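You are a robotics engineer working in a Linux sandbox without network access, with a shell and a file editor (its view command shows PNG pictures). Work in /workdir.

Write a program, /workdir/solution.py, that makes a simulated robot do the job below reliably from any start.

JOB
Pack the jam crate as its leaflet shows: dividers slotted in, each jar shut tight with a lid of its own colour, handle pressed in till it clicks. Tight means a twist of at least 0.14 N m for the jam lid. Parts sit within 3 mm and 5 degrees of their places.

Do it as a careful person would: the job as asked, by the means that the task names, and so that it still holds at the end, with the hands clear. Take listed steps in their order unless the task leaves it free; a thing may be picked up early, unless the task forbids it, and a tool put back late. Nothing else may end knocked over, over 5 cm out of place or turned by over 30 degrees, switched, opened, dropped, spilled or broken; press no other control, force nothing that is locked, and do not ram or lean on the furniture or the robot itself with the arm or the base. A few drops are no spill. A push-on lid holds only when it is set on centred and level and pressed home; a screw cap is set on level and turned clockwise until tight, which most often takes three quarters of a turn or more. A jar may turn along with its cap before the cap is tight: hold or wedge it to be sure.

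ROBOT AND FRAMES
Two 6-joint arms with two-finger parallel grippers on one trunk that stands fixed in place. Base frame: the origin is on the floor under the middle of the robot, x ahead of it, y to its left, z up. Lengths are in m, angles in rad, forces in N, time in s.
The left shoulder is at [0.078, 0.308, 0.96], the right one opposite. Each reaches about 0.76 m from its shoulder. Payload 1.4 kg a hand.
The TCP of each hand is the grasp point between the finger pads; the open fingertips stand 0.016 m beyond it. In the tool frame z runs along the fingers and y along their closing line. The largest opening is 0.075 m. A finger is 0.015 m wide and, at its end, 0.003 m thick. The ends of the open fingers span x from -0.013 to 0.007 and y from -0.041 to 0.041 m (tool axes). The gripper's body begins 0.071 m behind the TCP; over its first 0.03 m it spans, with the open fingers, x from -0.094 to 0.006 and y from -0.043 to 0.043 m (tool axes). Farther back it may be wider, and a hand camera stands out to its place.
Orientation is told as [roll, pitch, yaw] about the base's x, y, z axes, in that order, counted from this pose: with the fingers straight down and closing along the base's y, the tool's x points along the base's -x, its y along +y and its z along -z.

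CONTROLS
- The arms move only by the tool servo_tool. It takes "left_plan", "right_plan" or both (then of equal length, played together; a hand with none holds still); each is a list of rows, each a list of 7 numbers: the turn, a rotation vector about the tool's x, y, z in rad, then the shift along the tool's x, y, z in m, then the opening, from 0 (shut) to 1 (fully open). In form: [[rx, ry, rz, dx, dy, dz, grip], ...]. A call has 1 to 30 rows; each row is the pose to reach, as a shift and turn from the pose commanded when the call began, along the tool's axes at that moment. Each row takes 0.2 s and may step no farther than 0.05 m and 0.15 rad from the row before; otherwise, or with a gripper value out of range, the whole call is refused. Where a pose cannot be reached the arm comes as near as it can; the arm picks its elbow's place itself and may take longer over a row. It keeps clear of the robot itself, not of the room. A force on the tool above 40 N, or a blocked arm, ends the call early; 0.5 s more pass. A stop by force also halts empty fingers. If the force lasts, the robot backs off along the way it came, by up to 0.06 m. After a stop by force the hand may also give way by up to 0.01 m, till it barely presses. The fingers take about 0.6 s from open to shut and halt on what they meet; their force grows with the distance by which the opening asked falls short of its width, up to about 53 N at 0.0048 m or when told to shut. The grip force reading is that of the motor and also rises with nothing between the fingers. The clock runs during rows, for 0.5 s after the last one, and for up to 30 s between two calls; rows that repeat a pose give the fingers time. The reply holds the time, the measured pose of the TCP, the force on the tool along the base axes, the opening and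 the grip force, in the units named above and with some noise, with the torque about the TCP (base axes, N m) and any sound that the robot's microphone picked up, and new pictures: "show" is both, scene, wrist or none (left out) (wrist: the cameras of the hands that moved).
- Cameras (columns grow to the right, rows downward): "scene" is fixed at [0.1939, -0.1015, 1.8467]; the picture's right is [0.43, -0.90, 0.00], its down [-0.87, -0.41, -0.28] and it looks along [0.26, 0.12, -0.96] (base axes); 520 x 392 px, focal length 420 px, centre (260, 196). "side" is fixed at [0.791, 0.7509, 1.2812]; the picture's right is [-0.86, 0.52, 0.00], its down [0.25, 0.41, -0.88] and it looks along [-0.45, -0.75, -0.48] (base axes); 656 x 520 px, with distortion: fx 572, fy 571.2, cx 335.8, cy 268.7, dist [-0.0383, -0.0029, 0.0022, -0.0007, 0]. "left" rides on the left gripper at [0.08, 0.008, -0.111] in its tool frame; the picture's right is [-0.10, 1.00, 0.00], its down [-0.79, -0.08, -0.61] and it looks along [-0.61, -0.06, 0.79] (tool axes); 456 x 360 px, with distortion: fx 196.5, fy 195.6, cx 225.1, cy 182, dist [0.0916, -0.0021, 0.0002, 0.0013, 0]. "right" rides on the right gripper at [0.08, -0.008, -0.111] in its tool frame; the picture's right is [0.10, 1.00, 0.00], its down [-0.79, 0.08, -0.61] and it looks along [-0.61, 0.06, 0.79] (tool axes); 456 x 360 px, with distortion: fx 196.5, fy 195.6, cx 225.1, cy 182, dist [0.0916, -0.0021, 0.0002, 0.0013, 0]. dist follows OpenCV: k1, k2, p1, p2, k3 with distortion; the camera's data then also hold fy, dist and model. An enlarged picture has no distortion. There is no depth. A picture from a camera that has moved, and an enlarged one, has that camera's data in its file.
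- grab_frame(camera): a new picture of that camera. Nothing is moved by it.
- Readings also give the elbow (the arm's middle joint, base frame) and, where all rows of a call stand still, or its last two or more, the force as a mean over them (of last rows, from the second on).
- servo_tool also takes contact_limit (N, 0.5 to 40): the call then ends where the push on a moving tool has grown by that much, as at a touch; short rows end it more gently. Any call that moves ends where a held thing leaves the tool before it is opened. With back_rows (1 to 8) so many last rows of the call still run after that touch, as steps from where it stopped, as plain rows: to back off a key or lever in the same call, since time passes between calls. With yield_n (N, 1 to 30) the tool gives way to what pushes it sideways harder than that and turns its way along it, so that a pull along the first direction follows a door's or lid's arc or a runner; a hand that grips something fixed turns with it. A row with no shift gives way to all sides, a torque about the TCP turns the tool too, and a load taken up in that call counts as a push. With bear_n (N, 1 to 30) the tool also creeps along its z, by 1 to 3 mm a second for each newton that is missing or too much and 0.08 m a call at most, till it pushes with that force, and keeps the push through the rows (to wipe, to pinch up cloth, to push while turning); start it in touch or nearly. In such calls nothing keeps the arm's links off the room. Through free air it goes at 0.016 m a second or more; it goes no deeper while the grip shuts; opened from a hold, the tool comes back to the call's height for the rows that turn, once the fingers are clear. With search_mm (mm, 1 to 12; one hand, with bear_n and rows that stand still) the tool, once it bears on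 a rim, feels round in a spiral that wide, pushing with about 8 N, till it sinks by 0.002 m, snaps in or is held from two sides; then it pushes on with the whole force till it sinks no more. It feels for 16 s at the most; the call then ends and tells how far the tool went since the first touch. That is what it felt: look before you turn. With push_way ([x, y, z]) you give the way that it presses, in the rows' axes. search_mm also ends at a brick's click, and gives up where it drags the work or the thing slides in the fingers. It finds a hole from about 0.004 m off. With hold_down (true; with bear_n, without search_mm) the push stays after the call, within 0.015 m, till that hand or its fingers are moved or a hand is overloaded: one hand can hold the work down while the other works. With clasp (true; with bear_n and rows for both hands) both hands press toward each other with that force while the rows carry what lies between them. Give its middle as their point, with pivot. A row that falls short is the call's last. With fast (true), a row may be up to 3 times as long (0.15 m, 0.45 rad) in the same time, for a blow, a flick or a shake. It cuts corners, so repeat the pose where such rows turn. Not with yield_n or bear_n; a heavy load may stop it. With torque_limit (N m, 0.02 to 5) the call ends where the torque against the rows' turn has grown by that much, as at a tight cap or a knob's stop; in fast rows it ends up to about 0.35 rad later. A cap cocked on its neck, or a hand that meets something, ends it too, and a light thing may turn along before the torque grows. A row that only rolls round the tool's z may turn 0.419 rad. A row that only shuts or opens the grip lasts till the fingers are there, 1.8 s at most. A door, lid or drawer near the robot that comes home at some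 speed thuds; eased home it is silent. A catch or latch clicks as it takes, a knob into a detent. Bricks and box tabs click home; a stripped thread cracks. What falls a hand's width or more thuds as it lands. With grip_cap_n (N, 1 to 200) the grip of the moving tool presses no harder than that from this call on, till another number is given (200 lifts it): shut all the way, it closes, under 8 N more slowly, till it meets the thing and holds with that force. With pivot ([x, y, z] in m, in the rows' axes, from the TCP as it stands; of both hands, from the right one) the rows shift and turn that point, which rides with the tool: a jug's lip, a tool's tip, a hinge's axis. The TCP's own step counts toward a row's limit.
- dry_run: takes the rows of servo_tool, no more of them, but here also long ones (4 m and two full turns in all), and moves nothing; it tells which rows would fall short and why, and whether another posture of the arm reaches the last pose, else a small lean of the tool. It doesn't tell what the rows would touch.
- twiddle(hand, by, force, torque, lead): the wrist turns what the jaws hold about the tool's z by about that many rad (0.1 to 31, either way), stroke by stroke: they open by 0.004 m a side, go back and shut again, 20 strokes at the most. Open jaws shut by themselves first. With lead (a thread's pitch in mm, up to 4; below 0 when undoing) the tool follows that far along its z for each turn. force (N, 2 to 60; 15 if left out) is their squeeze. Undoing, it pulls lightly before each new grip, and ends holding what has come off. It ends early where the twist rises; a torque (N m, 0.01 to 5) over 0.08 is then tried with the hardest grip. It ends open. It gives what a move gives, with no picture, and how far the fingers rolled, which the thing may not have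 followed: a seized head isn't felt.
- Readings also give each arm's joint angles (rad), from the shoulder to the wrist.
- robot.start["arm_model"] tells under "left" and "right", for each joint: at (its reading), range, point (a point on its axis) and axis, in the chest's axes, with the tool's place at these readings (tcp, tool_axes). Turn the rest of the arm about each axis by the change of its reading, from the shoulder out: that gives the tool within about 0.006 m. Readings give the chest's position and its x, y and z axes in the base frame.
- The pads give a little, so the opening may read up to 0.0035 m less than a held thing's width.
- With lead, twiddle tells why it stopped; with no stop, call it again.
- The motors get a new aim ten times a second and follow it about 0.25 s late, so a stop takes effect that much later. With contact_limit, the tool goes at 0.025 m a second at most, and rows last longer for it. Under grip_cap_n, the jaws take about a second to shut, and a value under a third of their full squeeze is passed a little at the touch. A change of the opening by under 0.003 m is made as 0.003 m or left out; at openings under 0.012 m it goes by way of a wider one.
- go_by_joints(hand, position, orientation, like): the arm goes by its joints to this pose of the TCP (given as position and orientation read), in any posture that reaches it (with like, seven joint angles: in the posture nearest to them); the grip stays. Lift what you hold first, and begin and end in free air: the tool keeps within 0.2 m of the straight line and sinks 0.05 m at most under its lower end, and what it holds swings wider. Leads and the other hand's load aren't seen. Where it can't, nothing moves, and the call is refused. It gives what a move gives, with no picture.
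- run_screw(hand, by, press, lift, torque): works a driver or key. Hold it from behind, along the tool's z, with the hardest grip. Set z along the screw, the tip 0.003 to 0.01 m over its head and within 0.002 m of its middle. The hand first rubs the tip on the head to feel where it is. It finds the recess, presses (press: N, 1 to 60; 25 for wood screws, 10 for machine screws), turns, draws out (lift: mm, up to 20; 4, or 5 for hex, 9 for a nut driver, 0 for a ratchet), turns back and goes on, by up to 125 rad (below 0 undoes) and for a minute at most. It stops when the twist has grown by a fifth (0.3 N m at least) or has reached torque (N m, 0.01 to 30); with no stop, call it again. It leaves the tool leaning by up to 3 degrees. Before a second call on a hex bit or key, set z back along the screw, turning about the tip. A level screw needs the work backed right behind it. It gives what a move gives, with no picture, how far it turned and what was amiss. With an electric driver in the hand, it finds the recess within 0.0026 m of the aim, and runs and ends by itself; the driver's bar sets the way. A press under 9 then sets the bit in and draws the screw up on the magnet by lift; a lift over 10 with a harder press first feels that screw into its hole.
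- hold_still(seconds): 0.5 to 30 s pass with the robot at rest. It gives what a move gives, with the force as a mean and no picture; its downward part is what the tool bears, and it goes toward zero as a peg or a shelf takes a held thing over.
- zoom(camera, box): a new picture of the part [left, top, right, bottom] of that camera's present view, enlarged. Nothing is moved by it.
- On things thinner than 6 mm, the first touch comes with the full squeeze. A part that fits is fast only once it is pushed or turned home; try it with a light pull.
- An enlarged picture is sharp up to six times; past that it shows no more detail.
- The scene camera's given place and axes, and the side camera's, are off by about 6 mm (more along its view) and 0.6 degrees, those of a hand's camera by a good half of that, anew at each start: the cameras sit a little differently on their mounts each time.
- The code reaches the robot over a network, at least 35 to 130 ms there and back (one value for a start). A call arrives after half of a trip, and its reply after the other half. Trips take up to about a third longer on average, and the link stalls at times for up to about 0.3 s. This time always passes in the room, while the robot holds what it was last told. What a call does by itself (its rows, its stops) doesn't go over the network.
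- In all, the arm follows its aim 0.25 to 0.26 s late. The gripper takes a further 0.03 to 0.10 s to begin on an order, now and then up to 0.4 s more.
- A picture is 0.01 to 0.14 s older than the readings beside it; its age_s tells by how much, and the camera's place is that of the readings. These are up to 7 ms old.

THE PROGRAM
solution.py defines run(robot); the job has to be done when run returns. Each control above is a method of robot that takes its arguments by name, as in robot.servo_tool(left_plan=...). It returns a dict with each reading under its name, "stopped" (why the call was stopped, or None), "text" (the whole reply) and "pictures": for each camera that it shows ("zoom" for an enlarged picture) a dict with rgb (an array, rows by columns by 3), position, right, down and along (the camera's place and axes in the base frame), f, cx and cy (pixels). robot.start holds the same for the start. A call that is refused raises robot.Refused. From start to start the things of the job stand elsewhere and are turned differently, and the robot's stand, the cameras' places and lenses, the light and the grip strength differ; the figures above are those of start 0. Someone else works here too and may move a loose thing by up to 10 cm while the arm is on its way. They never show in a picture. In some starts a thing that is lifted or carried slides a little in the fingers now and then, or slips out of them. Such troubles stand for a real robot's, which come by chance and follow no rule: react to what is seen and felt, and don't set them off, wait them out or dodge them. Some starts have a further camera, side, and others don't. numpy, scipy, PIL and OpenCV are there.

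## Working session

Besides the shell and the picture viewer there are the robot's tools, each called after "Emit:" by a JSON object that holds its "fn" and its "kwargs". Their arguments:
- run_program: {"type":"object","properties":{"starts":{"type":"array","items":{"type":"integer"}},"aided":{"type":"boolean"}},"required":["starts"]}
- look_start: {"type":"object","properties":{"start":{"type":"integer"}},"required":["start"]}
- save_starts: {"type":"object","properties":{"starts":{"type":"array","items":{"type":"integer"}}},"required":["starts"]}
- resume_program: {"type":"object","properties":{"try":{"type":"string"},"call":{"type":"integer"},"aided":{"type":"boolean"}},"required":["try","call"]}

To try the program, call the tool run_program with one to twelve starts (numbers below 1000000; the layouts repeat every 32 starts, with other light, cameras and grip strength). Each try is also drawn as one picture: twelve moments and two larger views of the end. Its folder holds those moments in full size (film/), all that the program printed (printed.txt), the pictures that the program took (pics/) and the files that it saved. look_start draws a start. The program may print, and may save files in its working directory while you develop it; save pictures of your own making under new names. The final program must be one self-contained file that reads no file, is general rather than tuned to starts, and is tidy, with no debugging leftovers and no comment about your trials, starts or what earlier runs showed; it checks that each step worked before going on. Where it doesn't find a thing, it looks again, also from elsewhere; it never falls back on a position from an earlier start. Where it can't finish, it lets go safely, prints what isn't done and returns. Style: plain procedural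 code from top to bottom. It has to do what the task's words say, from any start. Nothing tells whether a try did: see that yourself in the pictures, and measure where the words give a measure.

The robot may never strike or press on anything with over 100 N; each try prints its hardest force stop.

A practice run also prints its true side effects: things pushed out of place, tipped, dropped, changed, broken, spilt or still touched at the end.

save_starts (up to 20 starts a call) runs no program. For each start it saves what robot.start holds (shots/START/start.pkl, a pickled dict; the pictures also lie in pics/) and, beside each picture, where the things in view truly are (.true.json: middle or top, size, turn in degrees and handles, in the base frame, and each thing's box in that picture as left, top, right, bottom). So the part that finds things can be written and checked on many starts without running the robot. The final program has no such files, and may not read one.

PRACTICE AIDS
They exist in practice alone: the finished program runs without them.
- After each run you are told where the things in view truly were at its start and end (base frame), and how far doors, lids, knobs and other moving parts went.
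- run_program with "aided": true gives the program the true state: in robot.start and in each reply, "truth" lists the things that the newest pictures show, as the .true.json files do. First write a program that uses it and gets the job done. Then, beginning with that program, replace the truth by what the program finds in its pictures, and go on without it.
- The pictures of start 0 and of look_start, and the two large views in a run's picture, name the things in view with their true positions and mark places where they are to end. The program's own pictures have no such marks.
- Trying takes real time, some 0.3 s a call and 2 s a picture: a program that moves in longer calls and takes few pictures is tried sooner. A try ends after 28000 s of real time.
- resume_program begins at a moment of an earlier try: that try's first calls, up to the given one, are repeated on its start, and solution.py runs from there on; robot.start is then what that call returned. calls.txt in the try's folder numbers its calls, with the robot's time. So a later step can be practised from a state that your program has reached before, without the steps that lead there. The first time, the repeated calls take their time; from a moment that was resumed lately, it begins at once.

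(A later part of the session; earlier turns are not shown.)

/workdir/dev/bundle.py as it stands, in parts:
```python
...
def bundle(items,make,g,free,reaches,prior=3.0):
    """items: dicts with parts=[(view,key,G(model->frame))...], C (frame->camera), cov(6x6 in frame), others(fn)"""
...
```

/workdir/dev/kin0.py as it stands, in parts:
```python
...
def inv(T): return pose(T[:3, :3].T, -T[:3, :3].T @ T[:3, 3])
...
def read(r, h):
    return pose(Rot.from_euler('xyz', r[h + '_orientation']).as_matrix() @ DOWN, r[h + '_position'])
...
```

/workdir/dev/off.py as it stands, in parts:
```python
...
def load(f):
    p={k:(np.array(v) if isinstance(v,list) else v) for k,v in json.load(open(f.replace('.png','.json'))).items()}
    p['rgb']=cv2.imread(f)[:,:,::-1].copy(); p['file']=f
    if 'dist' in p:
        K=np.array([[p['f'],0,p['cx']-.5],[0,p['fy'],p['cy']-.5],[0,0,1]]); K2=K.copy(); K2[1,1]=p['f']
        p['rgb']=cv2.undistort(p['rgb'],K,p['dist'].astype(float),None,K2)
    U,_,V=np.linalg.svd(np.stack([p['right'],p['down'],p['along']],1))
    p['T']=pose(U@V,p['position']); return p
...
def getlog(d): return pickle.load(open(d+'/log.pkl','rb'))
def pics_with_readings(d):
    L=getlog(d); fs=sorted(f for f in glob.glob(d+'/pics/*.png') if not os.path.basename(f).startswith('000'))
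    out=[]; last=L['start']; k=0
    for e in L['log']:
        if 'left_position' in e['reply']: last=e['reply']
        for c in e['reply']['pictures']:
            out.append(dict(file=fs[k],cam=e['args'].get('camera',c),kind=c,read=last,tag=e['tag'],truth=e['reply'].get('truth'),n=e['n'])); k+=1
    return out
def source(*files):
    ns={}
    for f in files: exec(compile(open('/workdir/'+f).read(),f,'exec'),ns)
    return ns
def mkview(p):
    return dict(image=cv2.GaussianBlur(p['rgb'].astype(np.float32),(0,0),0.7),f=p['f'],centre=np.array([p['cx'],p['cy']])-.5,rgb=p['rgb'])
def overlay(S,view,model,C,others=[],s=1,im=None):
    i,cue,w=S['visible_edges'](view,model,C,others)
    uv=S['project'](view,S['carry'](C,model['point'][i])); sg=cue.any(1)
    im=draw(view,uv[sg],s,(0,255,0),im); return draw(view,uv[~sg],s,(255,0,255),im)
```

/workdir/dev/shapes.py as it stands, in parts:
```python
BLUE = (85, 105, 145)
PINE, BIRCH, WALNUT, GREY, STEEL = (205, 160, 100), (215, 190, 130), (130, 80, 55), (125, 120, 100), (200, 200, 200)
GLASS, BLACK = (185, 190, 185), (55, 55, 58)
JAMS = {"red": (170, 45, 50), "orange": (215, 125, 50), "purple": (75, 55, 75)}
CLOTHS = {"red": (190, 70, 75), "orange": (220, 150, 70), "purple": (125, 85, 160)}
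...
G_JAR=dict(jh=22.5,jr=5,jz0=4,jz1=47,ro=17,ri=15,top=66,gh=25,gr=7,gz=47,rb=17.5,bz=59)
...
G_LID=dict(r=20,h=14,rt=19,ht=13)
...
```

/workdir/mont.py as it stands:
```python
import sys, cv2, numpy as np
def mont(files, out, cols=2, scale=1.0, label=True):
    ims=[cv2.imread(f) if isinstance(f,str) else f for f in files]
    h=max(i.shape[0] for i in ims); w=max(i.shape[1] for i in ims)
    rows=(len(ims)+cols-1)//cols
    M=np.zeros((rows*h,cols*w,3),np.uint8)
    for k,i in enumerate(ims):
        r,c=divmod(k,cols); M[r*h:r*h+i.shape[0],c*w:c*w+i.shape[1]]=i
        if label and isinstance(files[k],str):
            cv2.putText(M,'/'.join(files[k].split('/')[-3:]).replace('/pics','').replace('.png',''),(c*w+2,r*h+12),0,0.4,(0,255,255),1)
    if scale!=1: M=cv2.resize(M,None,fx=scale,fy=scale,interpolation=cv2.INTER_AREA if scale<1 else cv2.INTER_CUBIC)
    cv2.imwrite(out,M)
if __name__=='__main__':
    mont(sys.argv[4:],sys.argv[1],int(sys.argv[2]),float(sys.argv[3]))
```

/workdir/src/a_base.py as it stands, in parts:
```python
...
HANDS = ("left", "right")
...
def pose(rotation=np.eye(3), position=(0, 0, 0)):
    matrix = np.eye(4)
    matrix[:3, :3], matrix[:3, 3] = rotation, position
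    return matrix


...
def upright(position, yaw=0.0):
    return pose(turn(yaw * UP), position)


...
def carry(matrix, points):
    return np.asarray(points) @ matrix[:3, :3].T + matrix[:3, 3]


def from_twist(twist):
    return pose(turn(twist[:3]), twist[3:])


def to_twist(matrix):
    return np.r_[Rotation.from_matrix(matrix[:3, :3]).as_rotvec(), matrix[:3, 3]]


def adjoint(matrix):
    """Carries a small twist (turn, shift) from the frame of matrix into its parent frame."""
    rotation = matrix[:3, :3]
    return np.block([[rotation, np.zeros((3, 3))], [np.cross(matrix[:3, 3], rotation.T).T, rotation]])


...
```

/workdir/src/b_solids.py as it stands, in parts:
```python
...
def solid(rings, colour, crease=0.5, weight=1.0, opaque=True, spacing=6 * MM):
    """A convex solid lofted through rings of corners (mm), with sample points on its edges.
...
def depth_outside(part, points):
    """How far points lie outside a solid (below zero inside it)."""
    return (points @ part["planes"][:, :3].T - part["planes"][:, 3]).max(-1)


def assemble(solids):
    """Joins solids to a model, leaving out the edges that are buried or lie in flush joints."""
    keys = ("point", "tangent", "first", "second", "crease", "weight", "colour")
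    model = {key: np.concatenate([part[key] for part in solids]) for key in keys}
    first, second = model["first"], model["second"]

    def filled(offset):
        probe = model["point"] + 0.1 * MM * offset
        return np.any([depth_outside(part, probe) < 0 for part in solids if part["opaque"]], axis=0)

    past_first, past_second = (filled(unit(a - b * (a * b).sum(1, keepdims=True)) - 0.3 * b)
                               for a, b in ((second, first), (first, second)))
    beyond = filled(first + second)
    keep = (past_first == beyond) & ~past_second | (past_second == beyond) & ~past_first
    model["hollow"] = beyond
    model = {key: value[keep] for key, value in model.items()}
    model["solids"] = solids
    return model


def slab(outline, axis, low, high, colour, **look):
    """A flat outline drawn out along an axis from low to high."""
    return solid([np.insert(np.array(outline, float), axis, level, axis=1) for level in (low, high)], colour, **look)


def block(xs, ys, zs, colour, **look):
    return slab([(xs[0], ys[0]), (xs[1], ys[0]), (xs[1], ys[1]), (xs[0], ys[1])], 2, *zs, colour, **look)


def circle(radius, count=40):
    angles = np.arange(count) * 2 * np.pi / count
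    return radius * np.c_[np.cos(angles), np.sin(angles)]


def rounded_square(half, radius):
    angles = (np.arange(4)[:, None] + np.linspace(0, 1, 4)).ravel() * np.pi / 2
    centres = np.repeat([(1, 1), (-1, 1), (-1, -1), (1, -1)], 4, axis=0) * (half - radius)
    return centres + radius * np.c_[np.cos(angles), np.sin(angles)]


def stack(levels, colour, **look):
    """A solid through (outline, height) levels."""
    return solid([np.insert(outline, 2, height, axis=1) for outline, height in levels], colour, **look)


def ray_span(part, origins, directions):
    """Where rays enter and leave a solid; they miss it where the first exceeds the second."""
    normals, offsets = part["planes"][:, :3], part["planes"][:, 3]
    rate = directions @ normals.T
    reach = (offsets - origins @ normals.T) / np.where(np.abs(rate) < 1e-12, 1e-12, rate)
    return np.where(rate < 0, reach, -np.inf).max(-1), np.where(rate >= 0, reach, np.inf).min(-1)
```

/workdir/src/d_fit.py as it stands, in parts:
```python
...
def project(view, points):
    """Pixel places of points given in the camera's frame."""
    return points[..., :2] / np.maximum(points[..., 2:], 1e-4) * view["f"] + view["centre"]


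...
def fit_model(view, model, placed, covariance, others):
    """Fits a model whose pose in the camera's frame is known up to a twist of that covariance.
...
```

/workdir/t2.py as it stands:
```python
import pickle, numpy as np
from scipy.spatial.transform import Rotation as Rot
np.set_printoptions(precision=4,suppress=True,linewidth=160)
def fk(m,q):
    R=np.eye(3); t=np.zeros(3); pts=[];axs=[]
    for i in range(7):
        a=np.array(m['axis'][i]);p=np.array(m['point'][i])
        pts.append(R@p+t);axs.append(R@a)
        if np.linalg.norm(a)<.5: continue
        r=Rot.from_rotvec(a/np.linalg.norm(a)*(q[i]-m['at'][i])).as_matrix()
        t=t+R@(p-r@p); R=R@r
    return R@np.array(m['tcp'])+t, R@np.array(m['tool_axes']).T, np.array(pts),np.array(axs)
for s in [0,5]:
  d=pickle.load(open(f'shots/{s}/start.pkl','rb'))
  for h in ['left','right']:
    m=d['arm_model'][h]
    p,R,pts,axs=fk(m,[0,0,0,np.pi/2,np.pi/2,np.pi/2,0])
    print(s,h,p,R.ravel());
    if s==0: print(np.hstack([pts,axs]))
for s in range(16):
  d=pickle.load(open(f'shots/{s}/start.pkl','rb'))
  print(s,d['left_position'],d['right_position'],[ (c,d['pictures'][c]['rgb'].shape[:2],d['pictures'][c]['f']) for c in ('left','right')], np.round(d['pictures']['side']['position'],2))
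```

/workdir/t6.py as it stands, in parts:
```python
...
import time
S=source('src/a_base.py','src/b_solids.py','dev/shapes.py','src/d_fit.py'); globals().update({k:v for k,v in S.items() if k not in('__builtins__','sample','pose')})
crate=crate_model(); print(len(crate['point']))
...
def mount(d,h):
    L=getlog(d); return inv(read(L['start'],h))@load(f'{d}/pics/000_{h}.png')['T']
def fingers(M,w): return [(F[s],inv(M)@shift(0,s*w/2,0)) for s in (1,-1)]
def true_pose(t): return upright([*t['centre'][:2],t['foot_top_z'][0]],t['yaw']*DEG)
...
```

View /workdir/v/a.png

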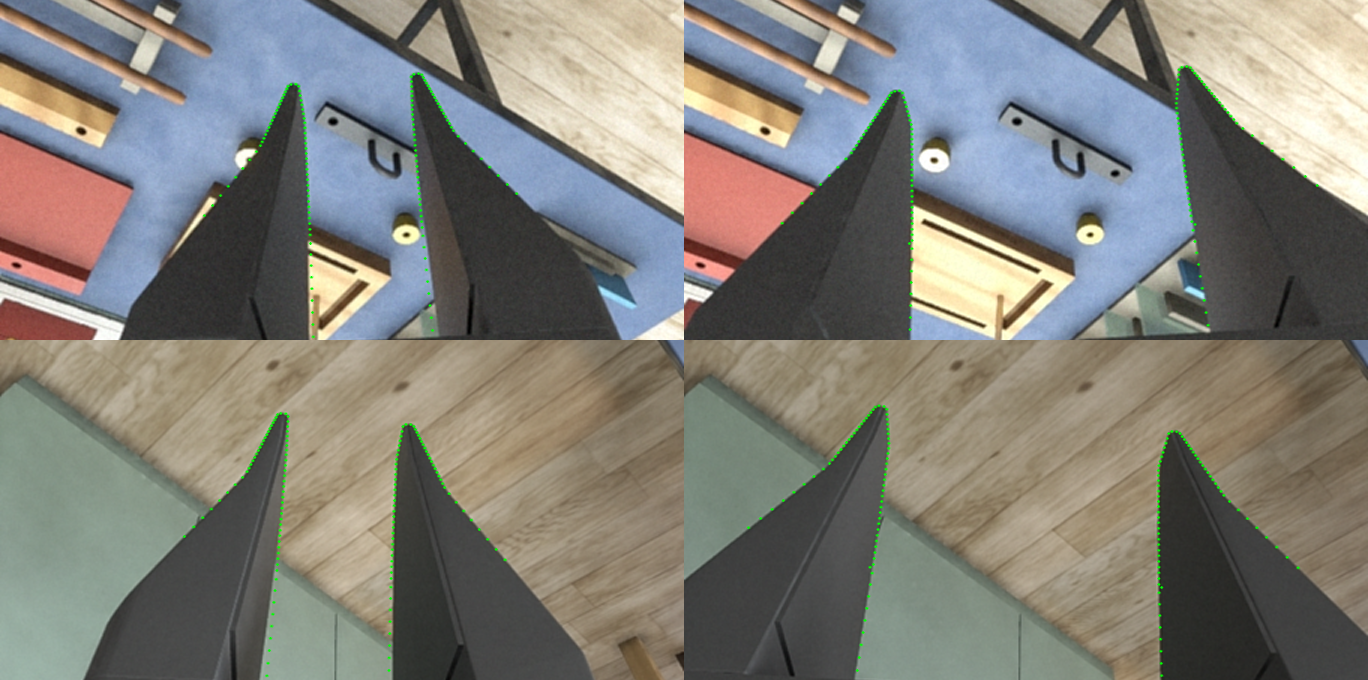

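```bash
cd /workdir; cat >> dev/shapes.py <<'EOF'
G_FIN=dict(x0=5.1,x1=5.8,x2=6,zt=16,t0=3.1,xb0=-7.3,z1=-12.1,t1=7.7,xb1=-26.1,z2=-55,t2=25.4,xb2=-94,z15=-32,xb15=-44,t15=15.9,i0=0.45,i1=0)
def finger_model(side,g=G_FIN):
    def ring(z,t,xb,xf,i=0): return [(xf,side*i,z),(xf,side*t,z),(xb,side*3,z),(xb,side*i,z)]
    r0=ring(g['zt'],g['t0'],g['xb0'],g['x0'],g['i0']); r1=ring(g['z1'],g['t1'],g['xb1'],g['x1'],g['i1']); r15=ring(g['z15'],g['t15'],g['xb15'],g['x2']); r2=ring(g['z2'],g['t2'],g['xb2'],g['x2'])
    return assemble([solid([r0,r1],(25,25,27),crease=0,spacing=1.5*MM),solid([r1,r15],(25,25,27),crease=0,spacing=2*MM),solid([r15,r2],BLACK,crease=0,weight=0)])
G_RACK=dict(sl=57,ll=85,th=2,h=34,ch=2.5,nw=2.3,nd=17,bz=6,by0=-10,by1=92,bx=45,rx=35,rw=5,rz=15,hy0=-8,hy1=-55,hx=105,hyc=-42,lx=94,lt=3,lw=10,lz=130,barz=120,br=7,fx=5,fw=4,fz=16)
def short_solids(g):
    L,h,c,nw,nd=g['sl'],g['h'],g['ch'],g['nw'],g['nd']; t=g['th']
    return [slab([(s*nw,0),(s*(L-c),0),(s*L,c),(s*L,h),(s*(nw+1.5),h),(s*nw,h-3)],1,-t,t,BIRCH) for s in (1,-1)]+[block((-nw,nw),(-t,t),(0,h-nd),BIRCH)]
def long_solids(g):
    L,h,c,nw,nd=g['ll'],g['h'],g['ch'],g['nw'],g['nd']; t=g['th']
    return [slab([(s*(28.5+nw),0),(s*(L-c),0),(s*L,c),(s*L,h),(s*(28.5+nw),h)],1,-t,t,BIRCH) for s in (1,-1)]+[block((-28.5+nw,28.5-nw),(-t,t),(0,h),BIRCH)]+[block((s*28.5-nw,s*28.5+nw),(-t,t),(nd,h),BIRCH) for s in (1,-1)]
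def handle_solids(g):
    return [block((s*(g['lx']-g['lt']),s*(g['lx']+g['lt'])),(-g['lw'],g['lw']),(0,g['lz']),WALNUT) for s in (1,-1)]+[slab(circle(g['br'],24)+[0,g['barz']],0,-g['lx']+g['lt'],g['lx']-g['lt'],WALNUT)]
def moved(solids,v):
    v=np.array(v)*MM
    return [dict(s,point=s['point']+v,corners=s['corners']+v,planes=np.c_[s['planes'][:,:3],s['planes'][:,3]+s['planes'][:,:3]@v]) for s in solids]
def rack_solids(g):
    s=[block((-g['bx'],g['bx']),(g['by0'],g['by1']),(0,g['bz']),GREY),block((-g['hx'],g['hx']),(g['hy1'],g['hy0']),(0,g['bz']),GREY)]
    s+=[block((-g['rx'],g['rx']),(y+k*2.3,y+k*(2.3+g['rw'])),(g['bz'],g['rz']),GREY) for y in (0,40,80) for k in (1,-1)]
    s+=[block((k*g['lx']-g['fx'],k*g['lx']+g['fx']),(g['hyc']+j*10.3,g['hyc']+j*(10.3+g['fw'])),(g['bz'],g['fz']),GREY) for k in (1,-1) for j in (1,-1)]
    return s
def full_rack(g=G_RACK):
    return assemble(rack_solids(g)+moved(long_solids(g),(0,0,g['bz']))+moved(short_solids(g),(0,40,g['bz']))+moved(short_solids(g),(0,80,g['bz']))+moved(handle_solids(g),(0,g['hyc'],g['bz'])))
EOF
cat > t8.py <<'EOF'
from dev.bundle import *
MO,_=pickle.load(open('v/mounts.pkl','rb'))
CR=pickle.load(open('v/crate.pkl','rb'))
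COL={'strawberry':'red','apricot':'orange','damson':'purple'}
def things(truth):
    out=[];k=0
    for t in truth:
        if 'jar' in t['name']: out.append(('jar',COL[t['name'].split()[0]],true_pose(t)))
        if 'lid' in t['name']: out.append(('lid',['red','orange','purple'][k//2],true_pose(t))); k+=1
        if 'long' in t['name']: out.append(('rack','',upright([*t['centre'][:2],.74],t['yaw']*DEG)))
    return out
def armE(d,h):
    X=[to_twist(Tc@inv(C)@inv(load(e['file'])['T'])) for e,C,q,M,Tc in CR if d+'/' in e['file'] and e['cam']==h and q>.7 and e['read'][h+'_joint angles'][3]>.55]
    return from_twist(np.mean(X,0)) if X else np.eye(4)
def collect(kind,model):
    items=[]
    def add(p,Tcam,To,col,cov,oth,name):
        v=mkview(p); C=inv(Tcam)@To; uv=project(v,C[:3,3]); H,W=p['rgb'].shape[:2]
        if not(30<uv[0]<W-30 and 30<uv[1]<H-30): return
        tw,Hh,q=fit_model(v,model(col),C,cov,oth); items.append(dict(parts=[(v,col,np.eye(4),lambda C,o=oth:o)],C=C@from_twist(tw),C0=C,cov=cov,q=q,name=name))
    def fixed(p,truth,name):
        for k,col,To in things(truth):
            if k==kind:
                R=inv(To)[:3,:3]@p['T'][:3,:3]; cov=np.zeros((6,6)); cov[:3,:3]=np.eye(3)*.008**2; cov[3:,3:]=R@np.diag([.01,.01,.005])**2@R.T
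                add(p,p['T'],To,col,cov,[],name)
    t0=pickle.load(open('shots/0/start.pkl','rb')); tr=json.load(open('shots/0/pics/000_scene.true.json'))['things']
    for f in ('007','008','009','010','011'): fixed(load(f'runs/002_start0/pics/{f}_zoom.png'),tr,'s0'+f)
    for d in sorted(glob.glob('runs/005*'))+['runs/004_start4']:
        if d.endswith('start5'): continue
        L=getlog(d); tr=L['start']['truth']; E={h:armE(d,h) for h in HANDS}
        for j,e in enumerate(pics_with_readings(d)):
            p=load(e['file'])
            if e['tag']=='scene' and p['f']>900: fixed(p,tr,e['file'])
            if e['tag']==kind and e['kind']=='zoom':
                h=e['cam']; M=mount(d,h); Tt=E[h]@p['T']@inv(M)
                k,col,To=min([t for t in things(tr) if t[0]==kind],key=lambda t:np.linalg.norm(t[2][:2,3]-Tt[:2,3]))
                B=adjoint(inv(To)@Tt); cov=B@np.diag([.02]*3+[.006]*3)**2@B.T
                add(p,E[h]@p['T'],To,col,cov,fingers(MO.get((d,h),M),.075),e['file'])
    return items
if __name__=='__main__':
    kind=sys.argv[1]
    mk={'jar':jar_model,'lid':lid_model,'rack':lambda c,g=G_RACK:full_rack(g)}[kind]; g={'jar':G_JAR,'lid':G_LID,'rack':G_RACK}[kind]
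    g=dict(g,**eval('dict(%s)'%sys.argv[2])); free=sys.argv[3].split()
    cache={}; items=collect(kind,lambda c:cache.setdefault(c,None) or cache.__setitem__(c,mk(c,g)) or cache[c])
    q=np.array([it['q'] for it in items]); print(len(items),np.sort(q).round(2))
    good=[it for it in items if it['q']>np.percentile(q,25)]
    if free: g=bundle(good,mk,g,free,[8,8,6,6,5,5,4,4,3,3])
    pick=[it for it in good if it['name'].startswith('s0')][-2:]+[it for it in good if it['C'][2,3]<.4][:400:int(sys.argv[4])][:4]
    ims=[]
    for it in pick:
        v,col,_,o=it['parts'][0]; m=mk(col,g); uv=project(v,carry(it['C'],m['point'])); lo=uv.min(0).clip(0,None)-10; hi=np.minimum(uv.max(0),v['rgb'].shape[1::-1])+10; s=min(450/(hi-lo)[0],450/(hi-lo)[1])
        im=overlay(S,v,m,it['C'],o(0),s); lo=(lo*s).astype(int).clip(0); ims.append(im[lo[1]:lo[1]+450,lo[0]:lo[0]+450])
    mont(ims,'v/%s.png'%kind,3)
EOF
python3 t8.py jar "" "jh jr jz0 jz1 ro ri gh gr gz" 5; python3 t8.py lid "" "r rt ht" 4; python3 t8.py rack "" "" 4; python3 mont.py v/a.png 1 0.9 v/jar.png v/rack.png
```

```text
744
79 [0.06 0.12 0.13 0.14 0.16 0.36 0.39 0.41 0.41 0.42 0.43 0.43 0.43 0.43 0.44 0.44 0.44 0.44 0.44 0.45 0.45 0.45 0.46 0.46 0.46 0.46 0.46 0.46 0.47 0.47 0.47 0.47 0.47
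 0.47 0.47 0.47 0.48 0.48 0.48 0.48 0.48 0.48 0.48 0.49 0.49 0.49 0.49 0.49 0.49 0.5  0.5  0.5  0.5  0.5  0.51 0.51 0.52 0.52 0.52 0.52 0.53 0.53 0.54 0.54 0.54 0.54
 0.54 0.55 0.55 0.55 0.56 0.57 0.58 0.58 0.58 0.58 0.58 0.59 0.66]
median px 0.39 {'jh': 22.87, 'jr': 9.12, 'jz0': 5.61, 'jz1': 46.34, 'ro': 17.13, 'ri': 15.1, 'gh': 23.93, 'gr': 5.78, 'gz': 44.09}
  sd [0.03 0.12 0.15 0.08 0.02 0.04 0.08 0.28 0.25]
744
78 [0.05 0.05 0.06 0.08 0.09 0.1  0.12 0.45 0.51 0.51 0.51 0.52 0.53 0.54 0.55 0.59 0.59 0.61 0.61 0.61 0.63 0.64 0.64 0.65 0.66 0.66 0.67 0.67 0.67 0.67 0.67 0.68 0.68
 0.68 0.68 0.68 0.68 0.68 0.69 0.69 0.69 0.69 0.69 0.69 0.69 0.69 0.7  0.7  0.7  0.71 0.71 0.71 0.71 0.72 0.72 0.72 0.73 0.74 0.74 0.75 0.75 0.76 0.76 0.76 0.77 0.77
 0.78 0.79 0.81 0.81 0.81 0.82 0.82 0.82 0.83 0.83 0.83 0.83]
median px 0.2 {'r': 19.43, 'rt': 19.46, 'ht': 6.75}
  sd [0.05 0.03 3.  ]
744
33 [0.26 0.26 0.29 0.34 0.36 0.37 0.38 0.38 0.39 0.4  0.4  0.41 0.41 0.41 0.42 0.42 0.43 0.43 0.43 0.44 0.44 0.45 0.45 0.45 0.45 0.46 0.48 0.48 0.49 0.49 0.52 0.52 0.55]
```

View /workdir/v/a.png

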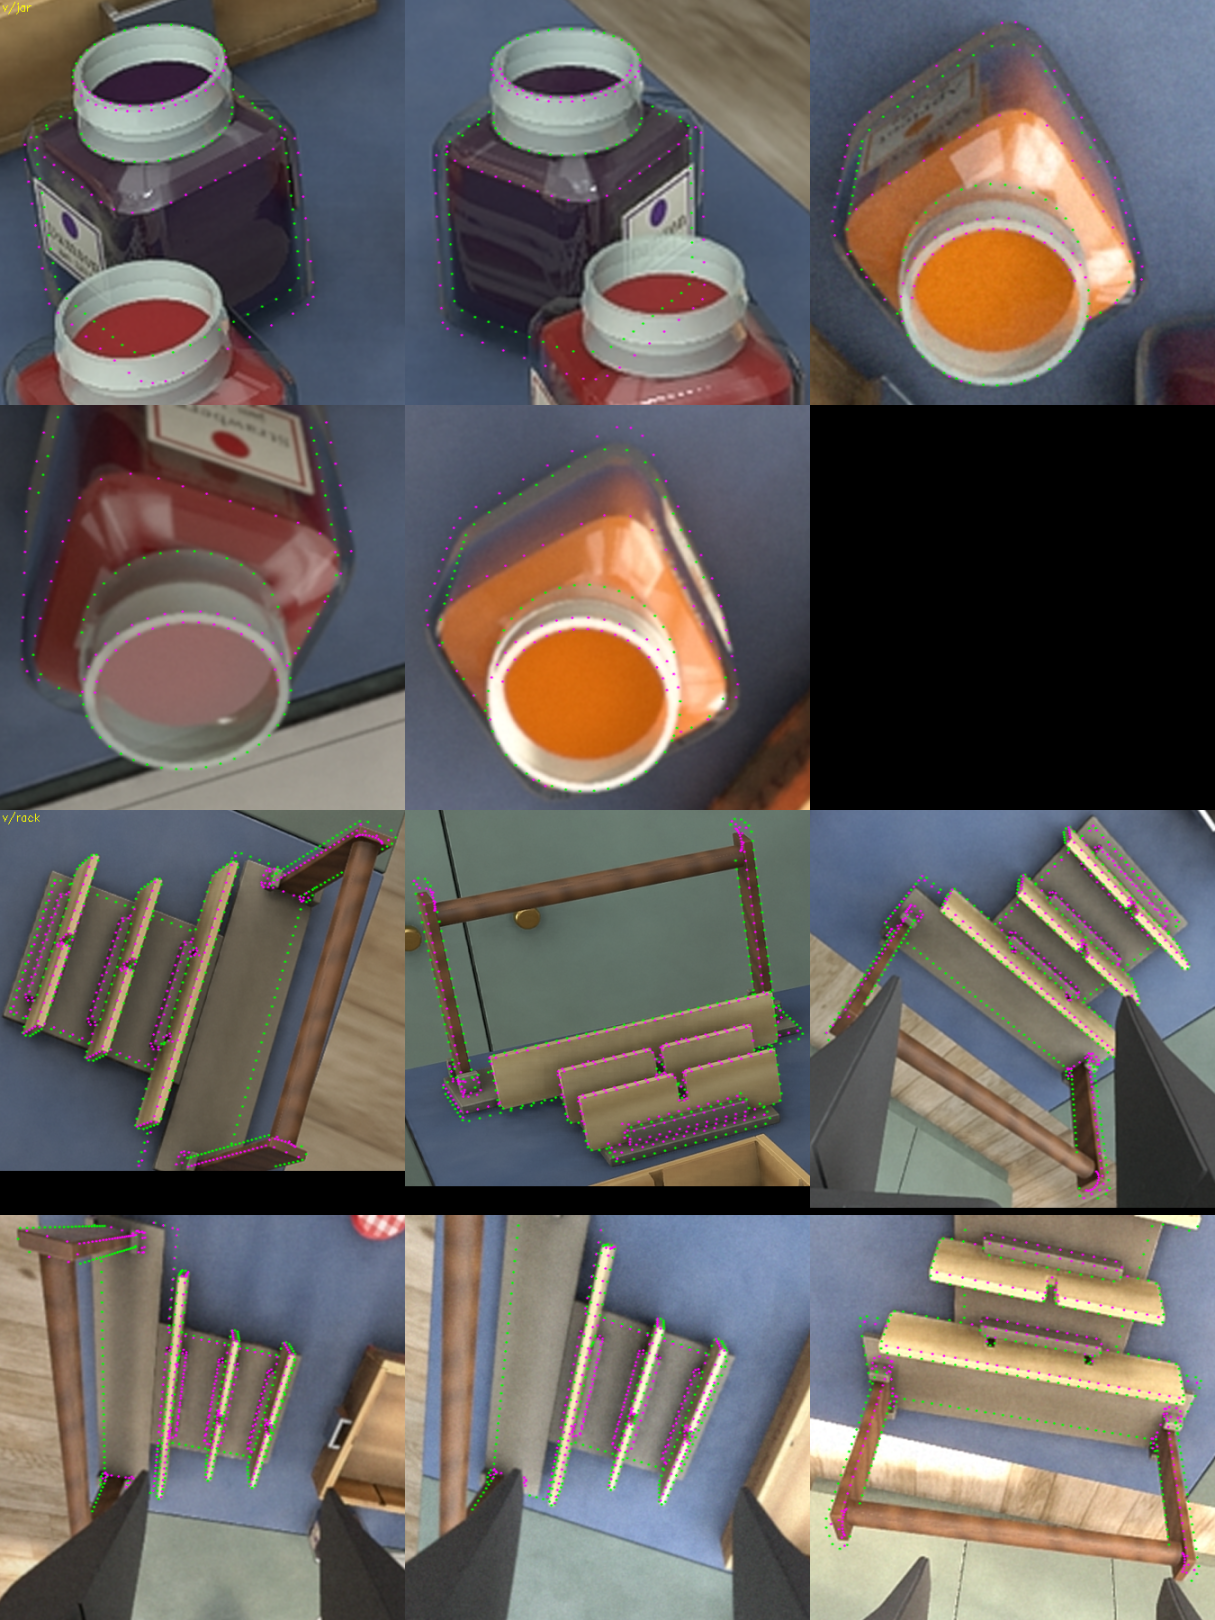

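```bash
cd /workdir; python3 - <<'EOF'
s=open('src/b_solids.py').read()
s=s.replace('''    first, second = model["first"], model["second"]

    def filled(offset):
        probe = model["point"] + 0.1 * MM * offset
        return np.any([depth_outside(part, probe) < 0 for part in solids if part["opaque"]], axis=0)
''','''    first, second = model["first"], model["second"]
    owner = np.repeat(np.arange(len(solids)), [len(part["point"]) for part in solids])

    def filled(offset):
        probe = model["point"] + 0.1 * MM * offset
        return np.any([(depth_outside(part, probe) < 0) & (owner != k) & part["opaque"]
                       for k, part in enumerate(solids)], axis=0)
''')
s=s.replace('''def ray_span(''','''def patch(outline, height, colour, **look):
    """A level patch of colour: so thin and so undercut that its whole border is an outline."""
    return stack([(outline * 0.01, height - 0.02), (outline, height)], colour, **look)


def ray_span(''')
open('src/b_solids.py','w').write(s)
EOF
cat >> dev/shapes.py <<'EOF'
G_JAR=dict(jh=22.9,jr=8,jz0=5,jz1=46.3,ro=17.1,ri=15.1,top=66,gh=24.5,gr=7,gz=45,gz0=2)
def jar_model(c,g=G_JAR):
    jam=np.array(JAMS[c]); sq=rounded_square(g['jh'], g['jr'])
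    return assemble([stack([(sq*0.995, z) for z in (g['jz0'], g['jz1']-.3)], 0.8*jam+0.1*np.array(BLUE), crease=0, weight=0.5),
                     patch(sq, g['jz1'], jam*1.15+15, spacing=3*MM),
                     stack([(rounded_square(g['gh'], g['gr']), z) for z in (g['gz0'], g['gz'])], BLUE, crease=0, weight=0.3, opaque=False),
                     stack([(circle(g['ro']-.1), z) for z in (52, g['top']-.3)], (150,150,150), crease=0, weight=0),
                     patch(circle(g['ro']), g['top'], (240,240,240)),
                     patch(circle(g['ri']), g['top']+.2, jam*.5+40)])
G_LID=dict(r=19.8,h=14,rt=19,z0=0.3)
def lid_model(c,g=G_LID):
    k=np.array(CLOTHS[c])
    return assemble([stack([(circle(g['r']), g['z0']), (circle(g['r']), g['h']-.8)], k*k/k.max()*.7,crease=0), patch(circle(g['rt']),g['h'],k*.7+70,weight=0.7)])
G_RACK.update(hy1=-63,hy0=-15,lz=122,barz=113,bx=50,by1=97,by0=-15,hyc=-45,hx=107)
EOF
python3 t8.py jar "" "jh jr jz0 jz1 ro ri gh gr gz gz0" 5 | tail -3; python3 t8.py lid "" "r rt z0" 4 | tail -3; python3 t8.py rack "" "sl ll th ch nw nd by0 by1 bx rx rw rz hy0 hy1 hx hyc lx lt lw lz barz br fx fw fz" 4;  python3 - <<'EOF'
import cv2,numpy as np
a=[cv2.imread(f'/workdir/v/{k}.png') for k in ('lid','rack')]
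cv2.imwrite('/workdir/v/a.png',np.vstack([a[0][:450],a[1]]))
EOF
```

```text
 0.74 0.76 0.76 0.77 0.78 0.78 0.79 0.79 0.79 0.79 0.8  0.8  0.81]
median px 0.24 {'jh': 22.84, 'jr': 8.48, 'jz0': 5.83, 'jz1': 46.2, 'ro': 16.96, 'ri': 15.1, 'gh': 24.84, 'gr': 8.9, 'gz': 39.93, 'gz0': 1.93}
  sd [0.03 0.1  0.28 0.07 0.02 0.02 0.08 0.27 0.34 0.34]
 0.66 0.66 0.66 0.66 0.67 0.69 0.7  0.7  0.7  0.74 0.75 0.75]
median px 0.18 {'r': 19.79, 'rt': 19.36, 'z0': 0.38}
  sd [0.04 0.03 0.11]
744
33 [0.38 0.48 0.48 0.51 0.53 0.53 0.54 0.54 0.56 0.56 0.57 0.57 0.57 0.57 0.58 0.58 0.58 0.58 0.58 0.59 0.59 0.59 0.59 0.6  0.6  0.61 0.61 0.61 0.62 0.62 0.62 0.63 0.64]
median px 0.22 {'sl': 56.67, 'll': 84.96, 'th': 2.01, 'ch': 2.75, 'nw': 2.48, 'nd': 17.94, 'by0': -15.76, 'by1': 95.73, 'bx': 49.61, 'rx': 34.7, 'rw': 6.1, 'rz': 16.22, 'hy0': -16.38, 'hy1': -61.46, 'hx': 103.82, 'hyc': -46.07, 'lx': 94.36, 'lt': 2.66, 'lw': 9.73, 'lz': 119.83, 'barz': 108.2, 'br': 6.86, 'fx': 5.8, 'fw': 5.32, 'fz': 16.83}
  sd [0.06 0.08 0.01 0.31 0.07 0.33 0.13 0.05 0.04 0.09 0.04 0.14 0.05 0.06 0.09 0.06 0.05 0.03 0.04 0.23 0.14 0.02 0.09 0.09 0.28]
```

View /workdir/v/a.png

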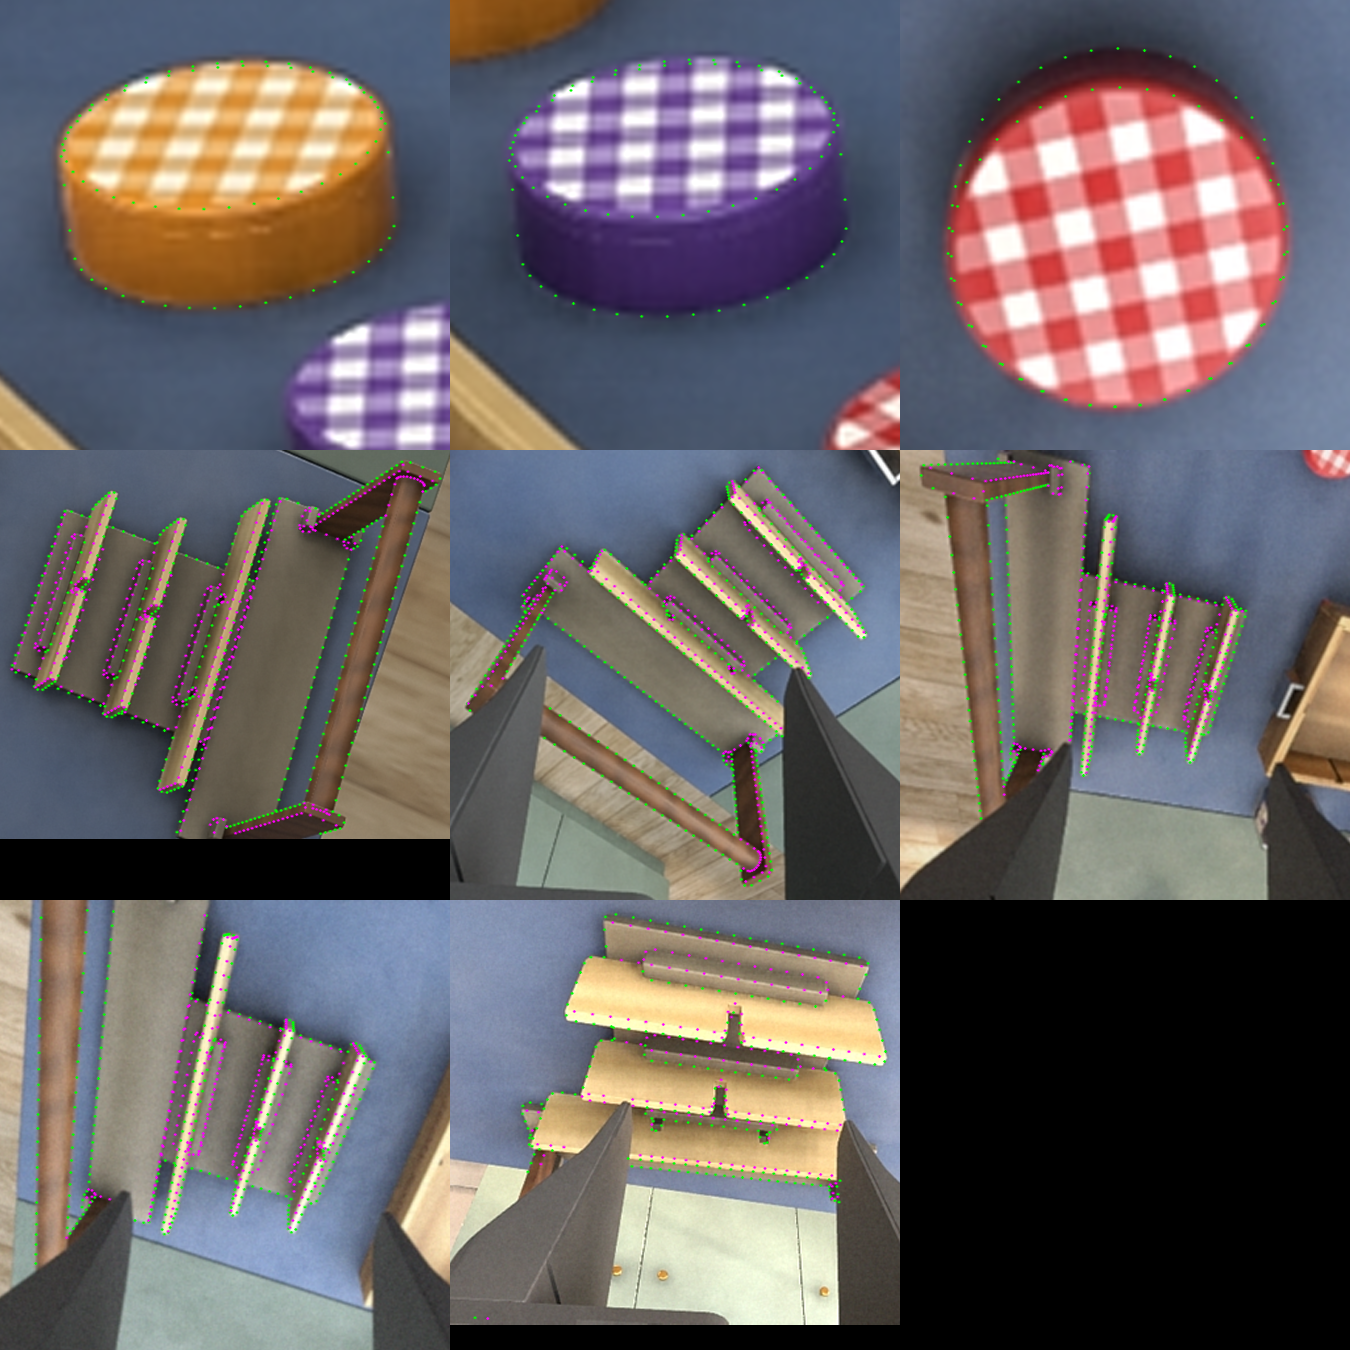

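```bash
cd /workdir; cat >> dev/shapes.py <<'EOF'
G_JAR.update(jh=22.85,jr=8.5,jz0=5.8,jz1=46.2,ro=17,ri=15.1,gh=24.9,gr=8.9,gz=42,gz0=2)
G_LID.update(r=19.85,rt=19.35,z0=.3)
G_RACK.update(sl=56.7,ll=85,th=2,ch=2.75,nw=2.45,nd=17.5,by0=-16,by1=96,bx=49.8,rx=34.8,rw=6,rz=16,hy0=-16,hy1=-61.6,hx=104,hyc=-46,lx=94.35,lt=2.75,lw=9.8,lz=120,barz=108.2,br=6.9,fx=5.8,fw=5.3,fz=16.5)
EOF
cat > t9.py <<'EOF'
from t8 import *
from t2 import fk
EOF
sed -i 's/^for s in \[0,5\]:/for s in []:/; s/^for s in range(16):/for s in []:/' t2.py
cat >> t9.py <<'EOF'
mods={('jar',c):jar_model(c) for c in JAMS}; mods.update({('lid',c):lid_model(c) for c in JAMS}); mods['rack','']=full_rack(); mods['crate','']=crate
data={}
for d in sorted(glob.glob('runs/005*')):
    L=getlog(d); tr=L['start']['truth']; E={h:armE(d,h) for h in HANDS}
    th=things(tr)+[('crate','',true_pose(tr[0]))]
    for e in pics_with_readings(d):
        kind=e['tag']
        if kind not in('jar','lid','rack','crate') or (kind=='rack' and d.endswith('t5')): continue
        if d.endswith('t5') and e['cam']=='left' and kind=='crate': continue
        h=e['cam']; M=mount(d,h); p=load(e['file']); Tr=p['T']@inv(M); Mt=MO[d,h]; v=mkview(p); q=np.array(e['read'][h+'_joint angles'])
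        if np.linalg.norm(Tr[:3,3]-read(e['read'],h)[:3,3])>.003: continue
        k,col,To=min([t for t in th if t[0]==kind],key=lambda t:np.linalg.norm(t[2][:2,3]-Tr[:2,3]))
        Tt=E[h]@Tr; B=adjoint(inv(To)@Tt); cov=B@np.diag([.025]*3+[.008]*3)**2@B.T; C=inv(Tt@M)@To
        tw,H,ql=fit_model(v,mods[k,col],C,cov,fingers(Mt,.075)); C=C@from_twist(tw)
        if ql<.55: continue
        Rm=np.linalg.inv(H+np.eye(6)*1e-2)+np.diag([.002,.002,.006 if k!='lid' else 1,.0004,.0004,.0002])**2
        Ttrue=To@inv(C)@inv(Mt); B=adjoint(inv(Tr)@To)
        data.setdefault((d,h),[]).append(dict(q=q,Tr=Tr,y=to_twist(inv(Tr)@Ttrue),R=B@Rm@B.T,m=L['start']['arm_model'][h],k=k,force=e['read'][h+'_wrist_force']))
pickle.dump(data,open('v/arm.pkl','wb'))
EOF
python3 t9.py; cat > t10.py <<'EOF'
from dev.off import *
from t2 import fk
S=source('src/a_base.py'); adjoint=S['adjoint']
data=pickle.load(open('v/arm.pkl','rb'))
def design(x,kind):
    p,R,pts,axs=fk(x['m'],x['q']); pts=pts+[0,0,.96]; idx=[0,1,3,4,5,6]
    A=adjoint(inv(x['Tr'])); J=A@np.array([np.r_[axs[i],np.cross(pts[i],axs[i])] for i in idx]).T
    W=A@adjoint(pose(np.eye(3),pts[0]))
    cols=[];sd=[]
    if 'j' in kind: cols.append(J); sd+=[.05]*6
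    if 'w' in kind: cols.append(W); sd+=[.05]*3+[.01]*3
    if 'p' in kind: cols.append(W[:,3:]); sd+=[.03]*3
    if 't' in kind: cols.append(np.eye(6)); sd+=[.02]*3+[.003]*3
    if 's' in kind: cols.append(J*(x['q'][idx]-[.4,.8,1.2,1,1.57,0])); sd+=[.02]*6
    if 'g' in kind:
        tau=[np.cross(pts[6]-pts[i],[0,0,-1])@axs[i] for i in (1,3,4)]; cols.append(J[:,1:4]*tau); sd+=[.05]*3
    return np.hstack(cols),np.array(sd)
for kind in ['w','j','jp','jw','jt','jg','js','jpt','jwts']:
    allr=[];chi=[]
    for key,X in data.items():
        D=[design(x,kind) for x in X]; sd=D[0][1]; N=np.diag([.003]*3+[.001]*3)**2
        Ws=[np.linalg.inv(x['R']+N) for x in X]
        for out in range(len(X)):
            A=np.diag(1/sd**2)+sum(d[0].T@W@d[0] for i,(d,W) in enumerate(zip(D,Ws)) if i!=out); b=sum(d[0].T@W@x['y'] for i,(d,W,x) in enumerate(zip(D,Ws,X)) if i!=out)
            s=np.linalg.solve(A,b); r=X[out]['y']-D[out][0]@s
            chi.append(r@Ws[out]@r)
            if X[out]['k'] in('crate','rack'): allr.append(r)
        if kind in('jp',): print(key[0][-7:],key[1],len(X),np.degrees(s[:6]).round(1),(s[6:]*1000).round(1))
    allr=np.array(allr); print(kind,'LOO rms deg',np.degrees(allr[:,:3].std(0)).round(2),'mm',(allr[:,3:].std(0)*1000).round(1),'median chi2',np.median(chi).round(1))
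EOF
python3 t10.py
```

```text
744
w LOO rms deg [0.62 1.15 1.52] mm [5.8 3.3 3.8] median chi2 32.1
j LOO rms deg [0.54 1.2  0.35] mm [4.  2.2 3.5] median chi2 13.3
_start1 right 10 [ 1.2  3.3 -8.3  8.4  1.6 -1.9] [  4.1  -7.7 -15. ]
_start1 left 10 [ 0.2  0.1 -0.8  2.6  1.7 -1.7] [ 6.5 -4.5 -6.2]
start10 right 8 [ 2.   2.4 -6.8  8.4  0.1 -0.2] [ 11.2 -17.4 -17.7]
start10 left 10 [-0.2  0.1 -0.5  2.   0.4 -3.4] [ 5.7 -4.1 -3.4]
start15 right 8 [ 0.7 -1.5  1.2 -1.   0.4  2.8] [ 0.2 -3.8 -6.8]
start15 left 10 [ 0.7  0.2 -1.3  3.3  2.4  1. ] [ 7.6 -0.2 -5.9]
_start5 right 6 [ 1.8 -3.3  6.4 -5.5 -0.1  0.8] [ 9.4 -9.9  5.3]
_start5 left 6 [-0.1  0.5 -0.1  0.1  0.2  2.9] [0.6 1.5 2. ]
_start6 right 9 [-0.6 -1.7  2.6 -3.2 -2.3  1.4] [-3.7 -0.5 -0.8]
_start6 left 11 [-0.   0.5 -0.5  1.2 -0.1 -1.2] [ 4.1  0.3 -1.7]
_start7 right 9 [ 0.2  2.2 -3.9  4.1  2.1  2.7] [ 2.  -2.8 -5. ]
_start7 left 9 [ 0.3 -0.1  0.1  1.1  1.   5.8] [ 5.4  2.4 -2.3]
jp LOO rms deg [0.54 1.07 0.34] mm [4.9 1.9 4.1] median chi2 9.7
jw LOO rms deg [0.51 1.1  0.34] mm [4.9 2.  4.1] median chi2 6.6
jt LOO rms deg [0.87 1.34 0.32] mm [4.8 2.7 3.6] median chi2 13.8
jg LOO rms deg [0.48 1.15 0.35] mm [3.9 2.2 3.8] median chi2 13.2
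js LOO rms deg [0.38 1.15 0.41] mm [4.2 1.6 4. ] median chi2 10.0
jpt LOO rms deg [0.85 1.31 0.31] mm [5.4 2.5 4. ] median chi2 8.8
jwts LOO rms deg [0.51 1.23 0.33] mm [5.3 2.5 3.8] median chi2 6.5
```

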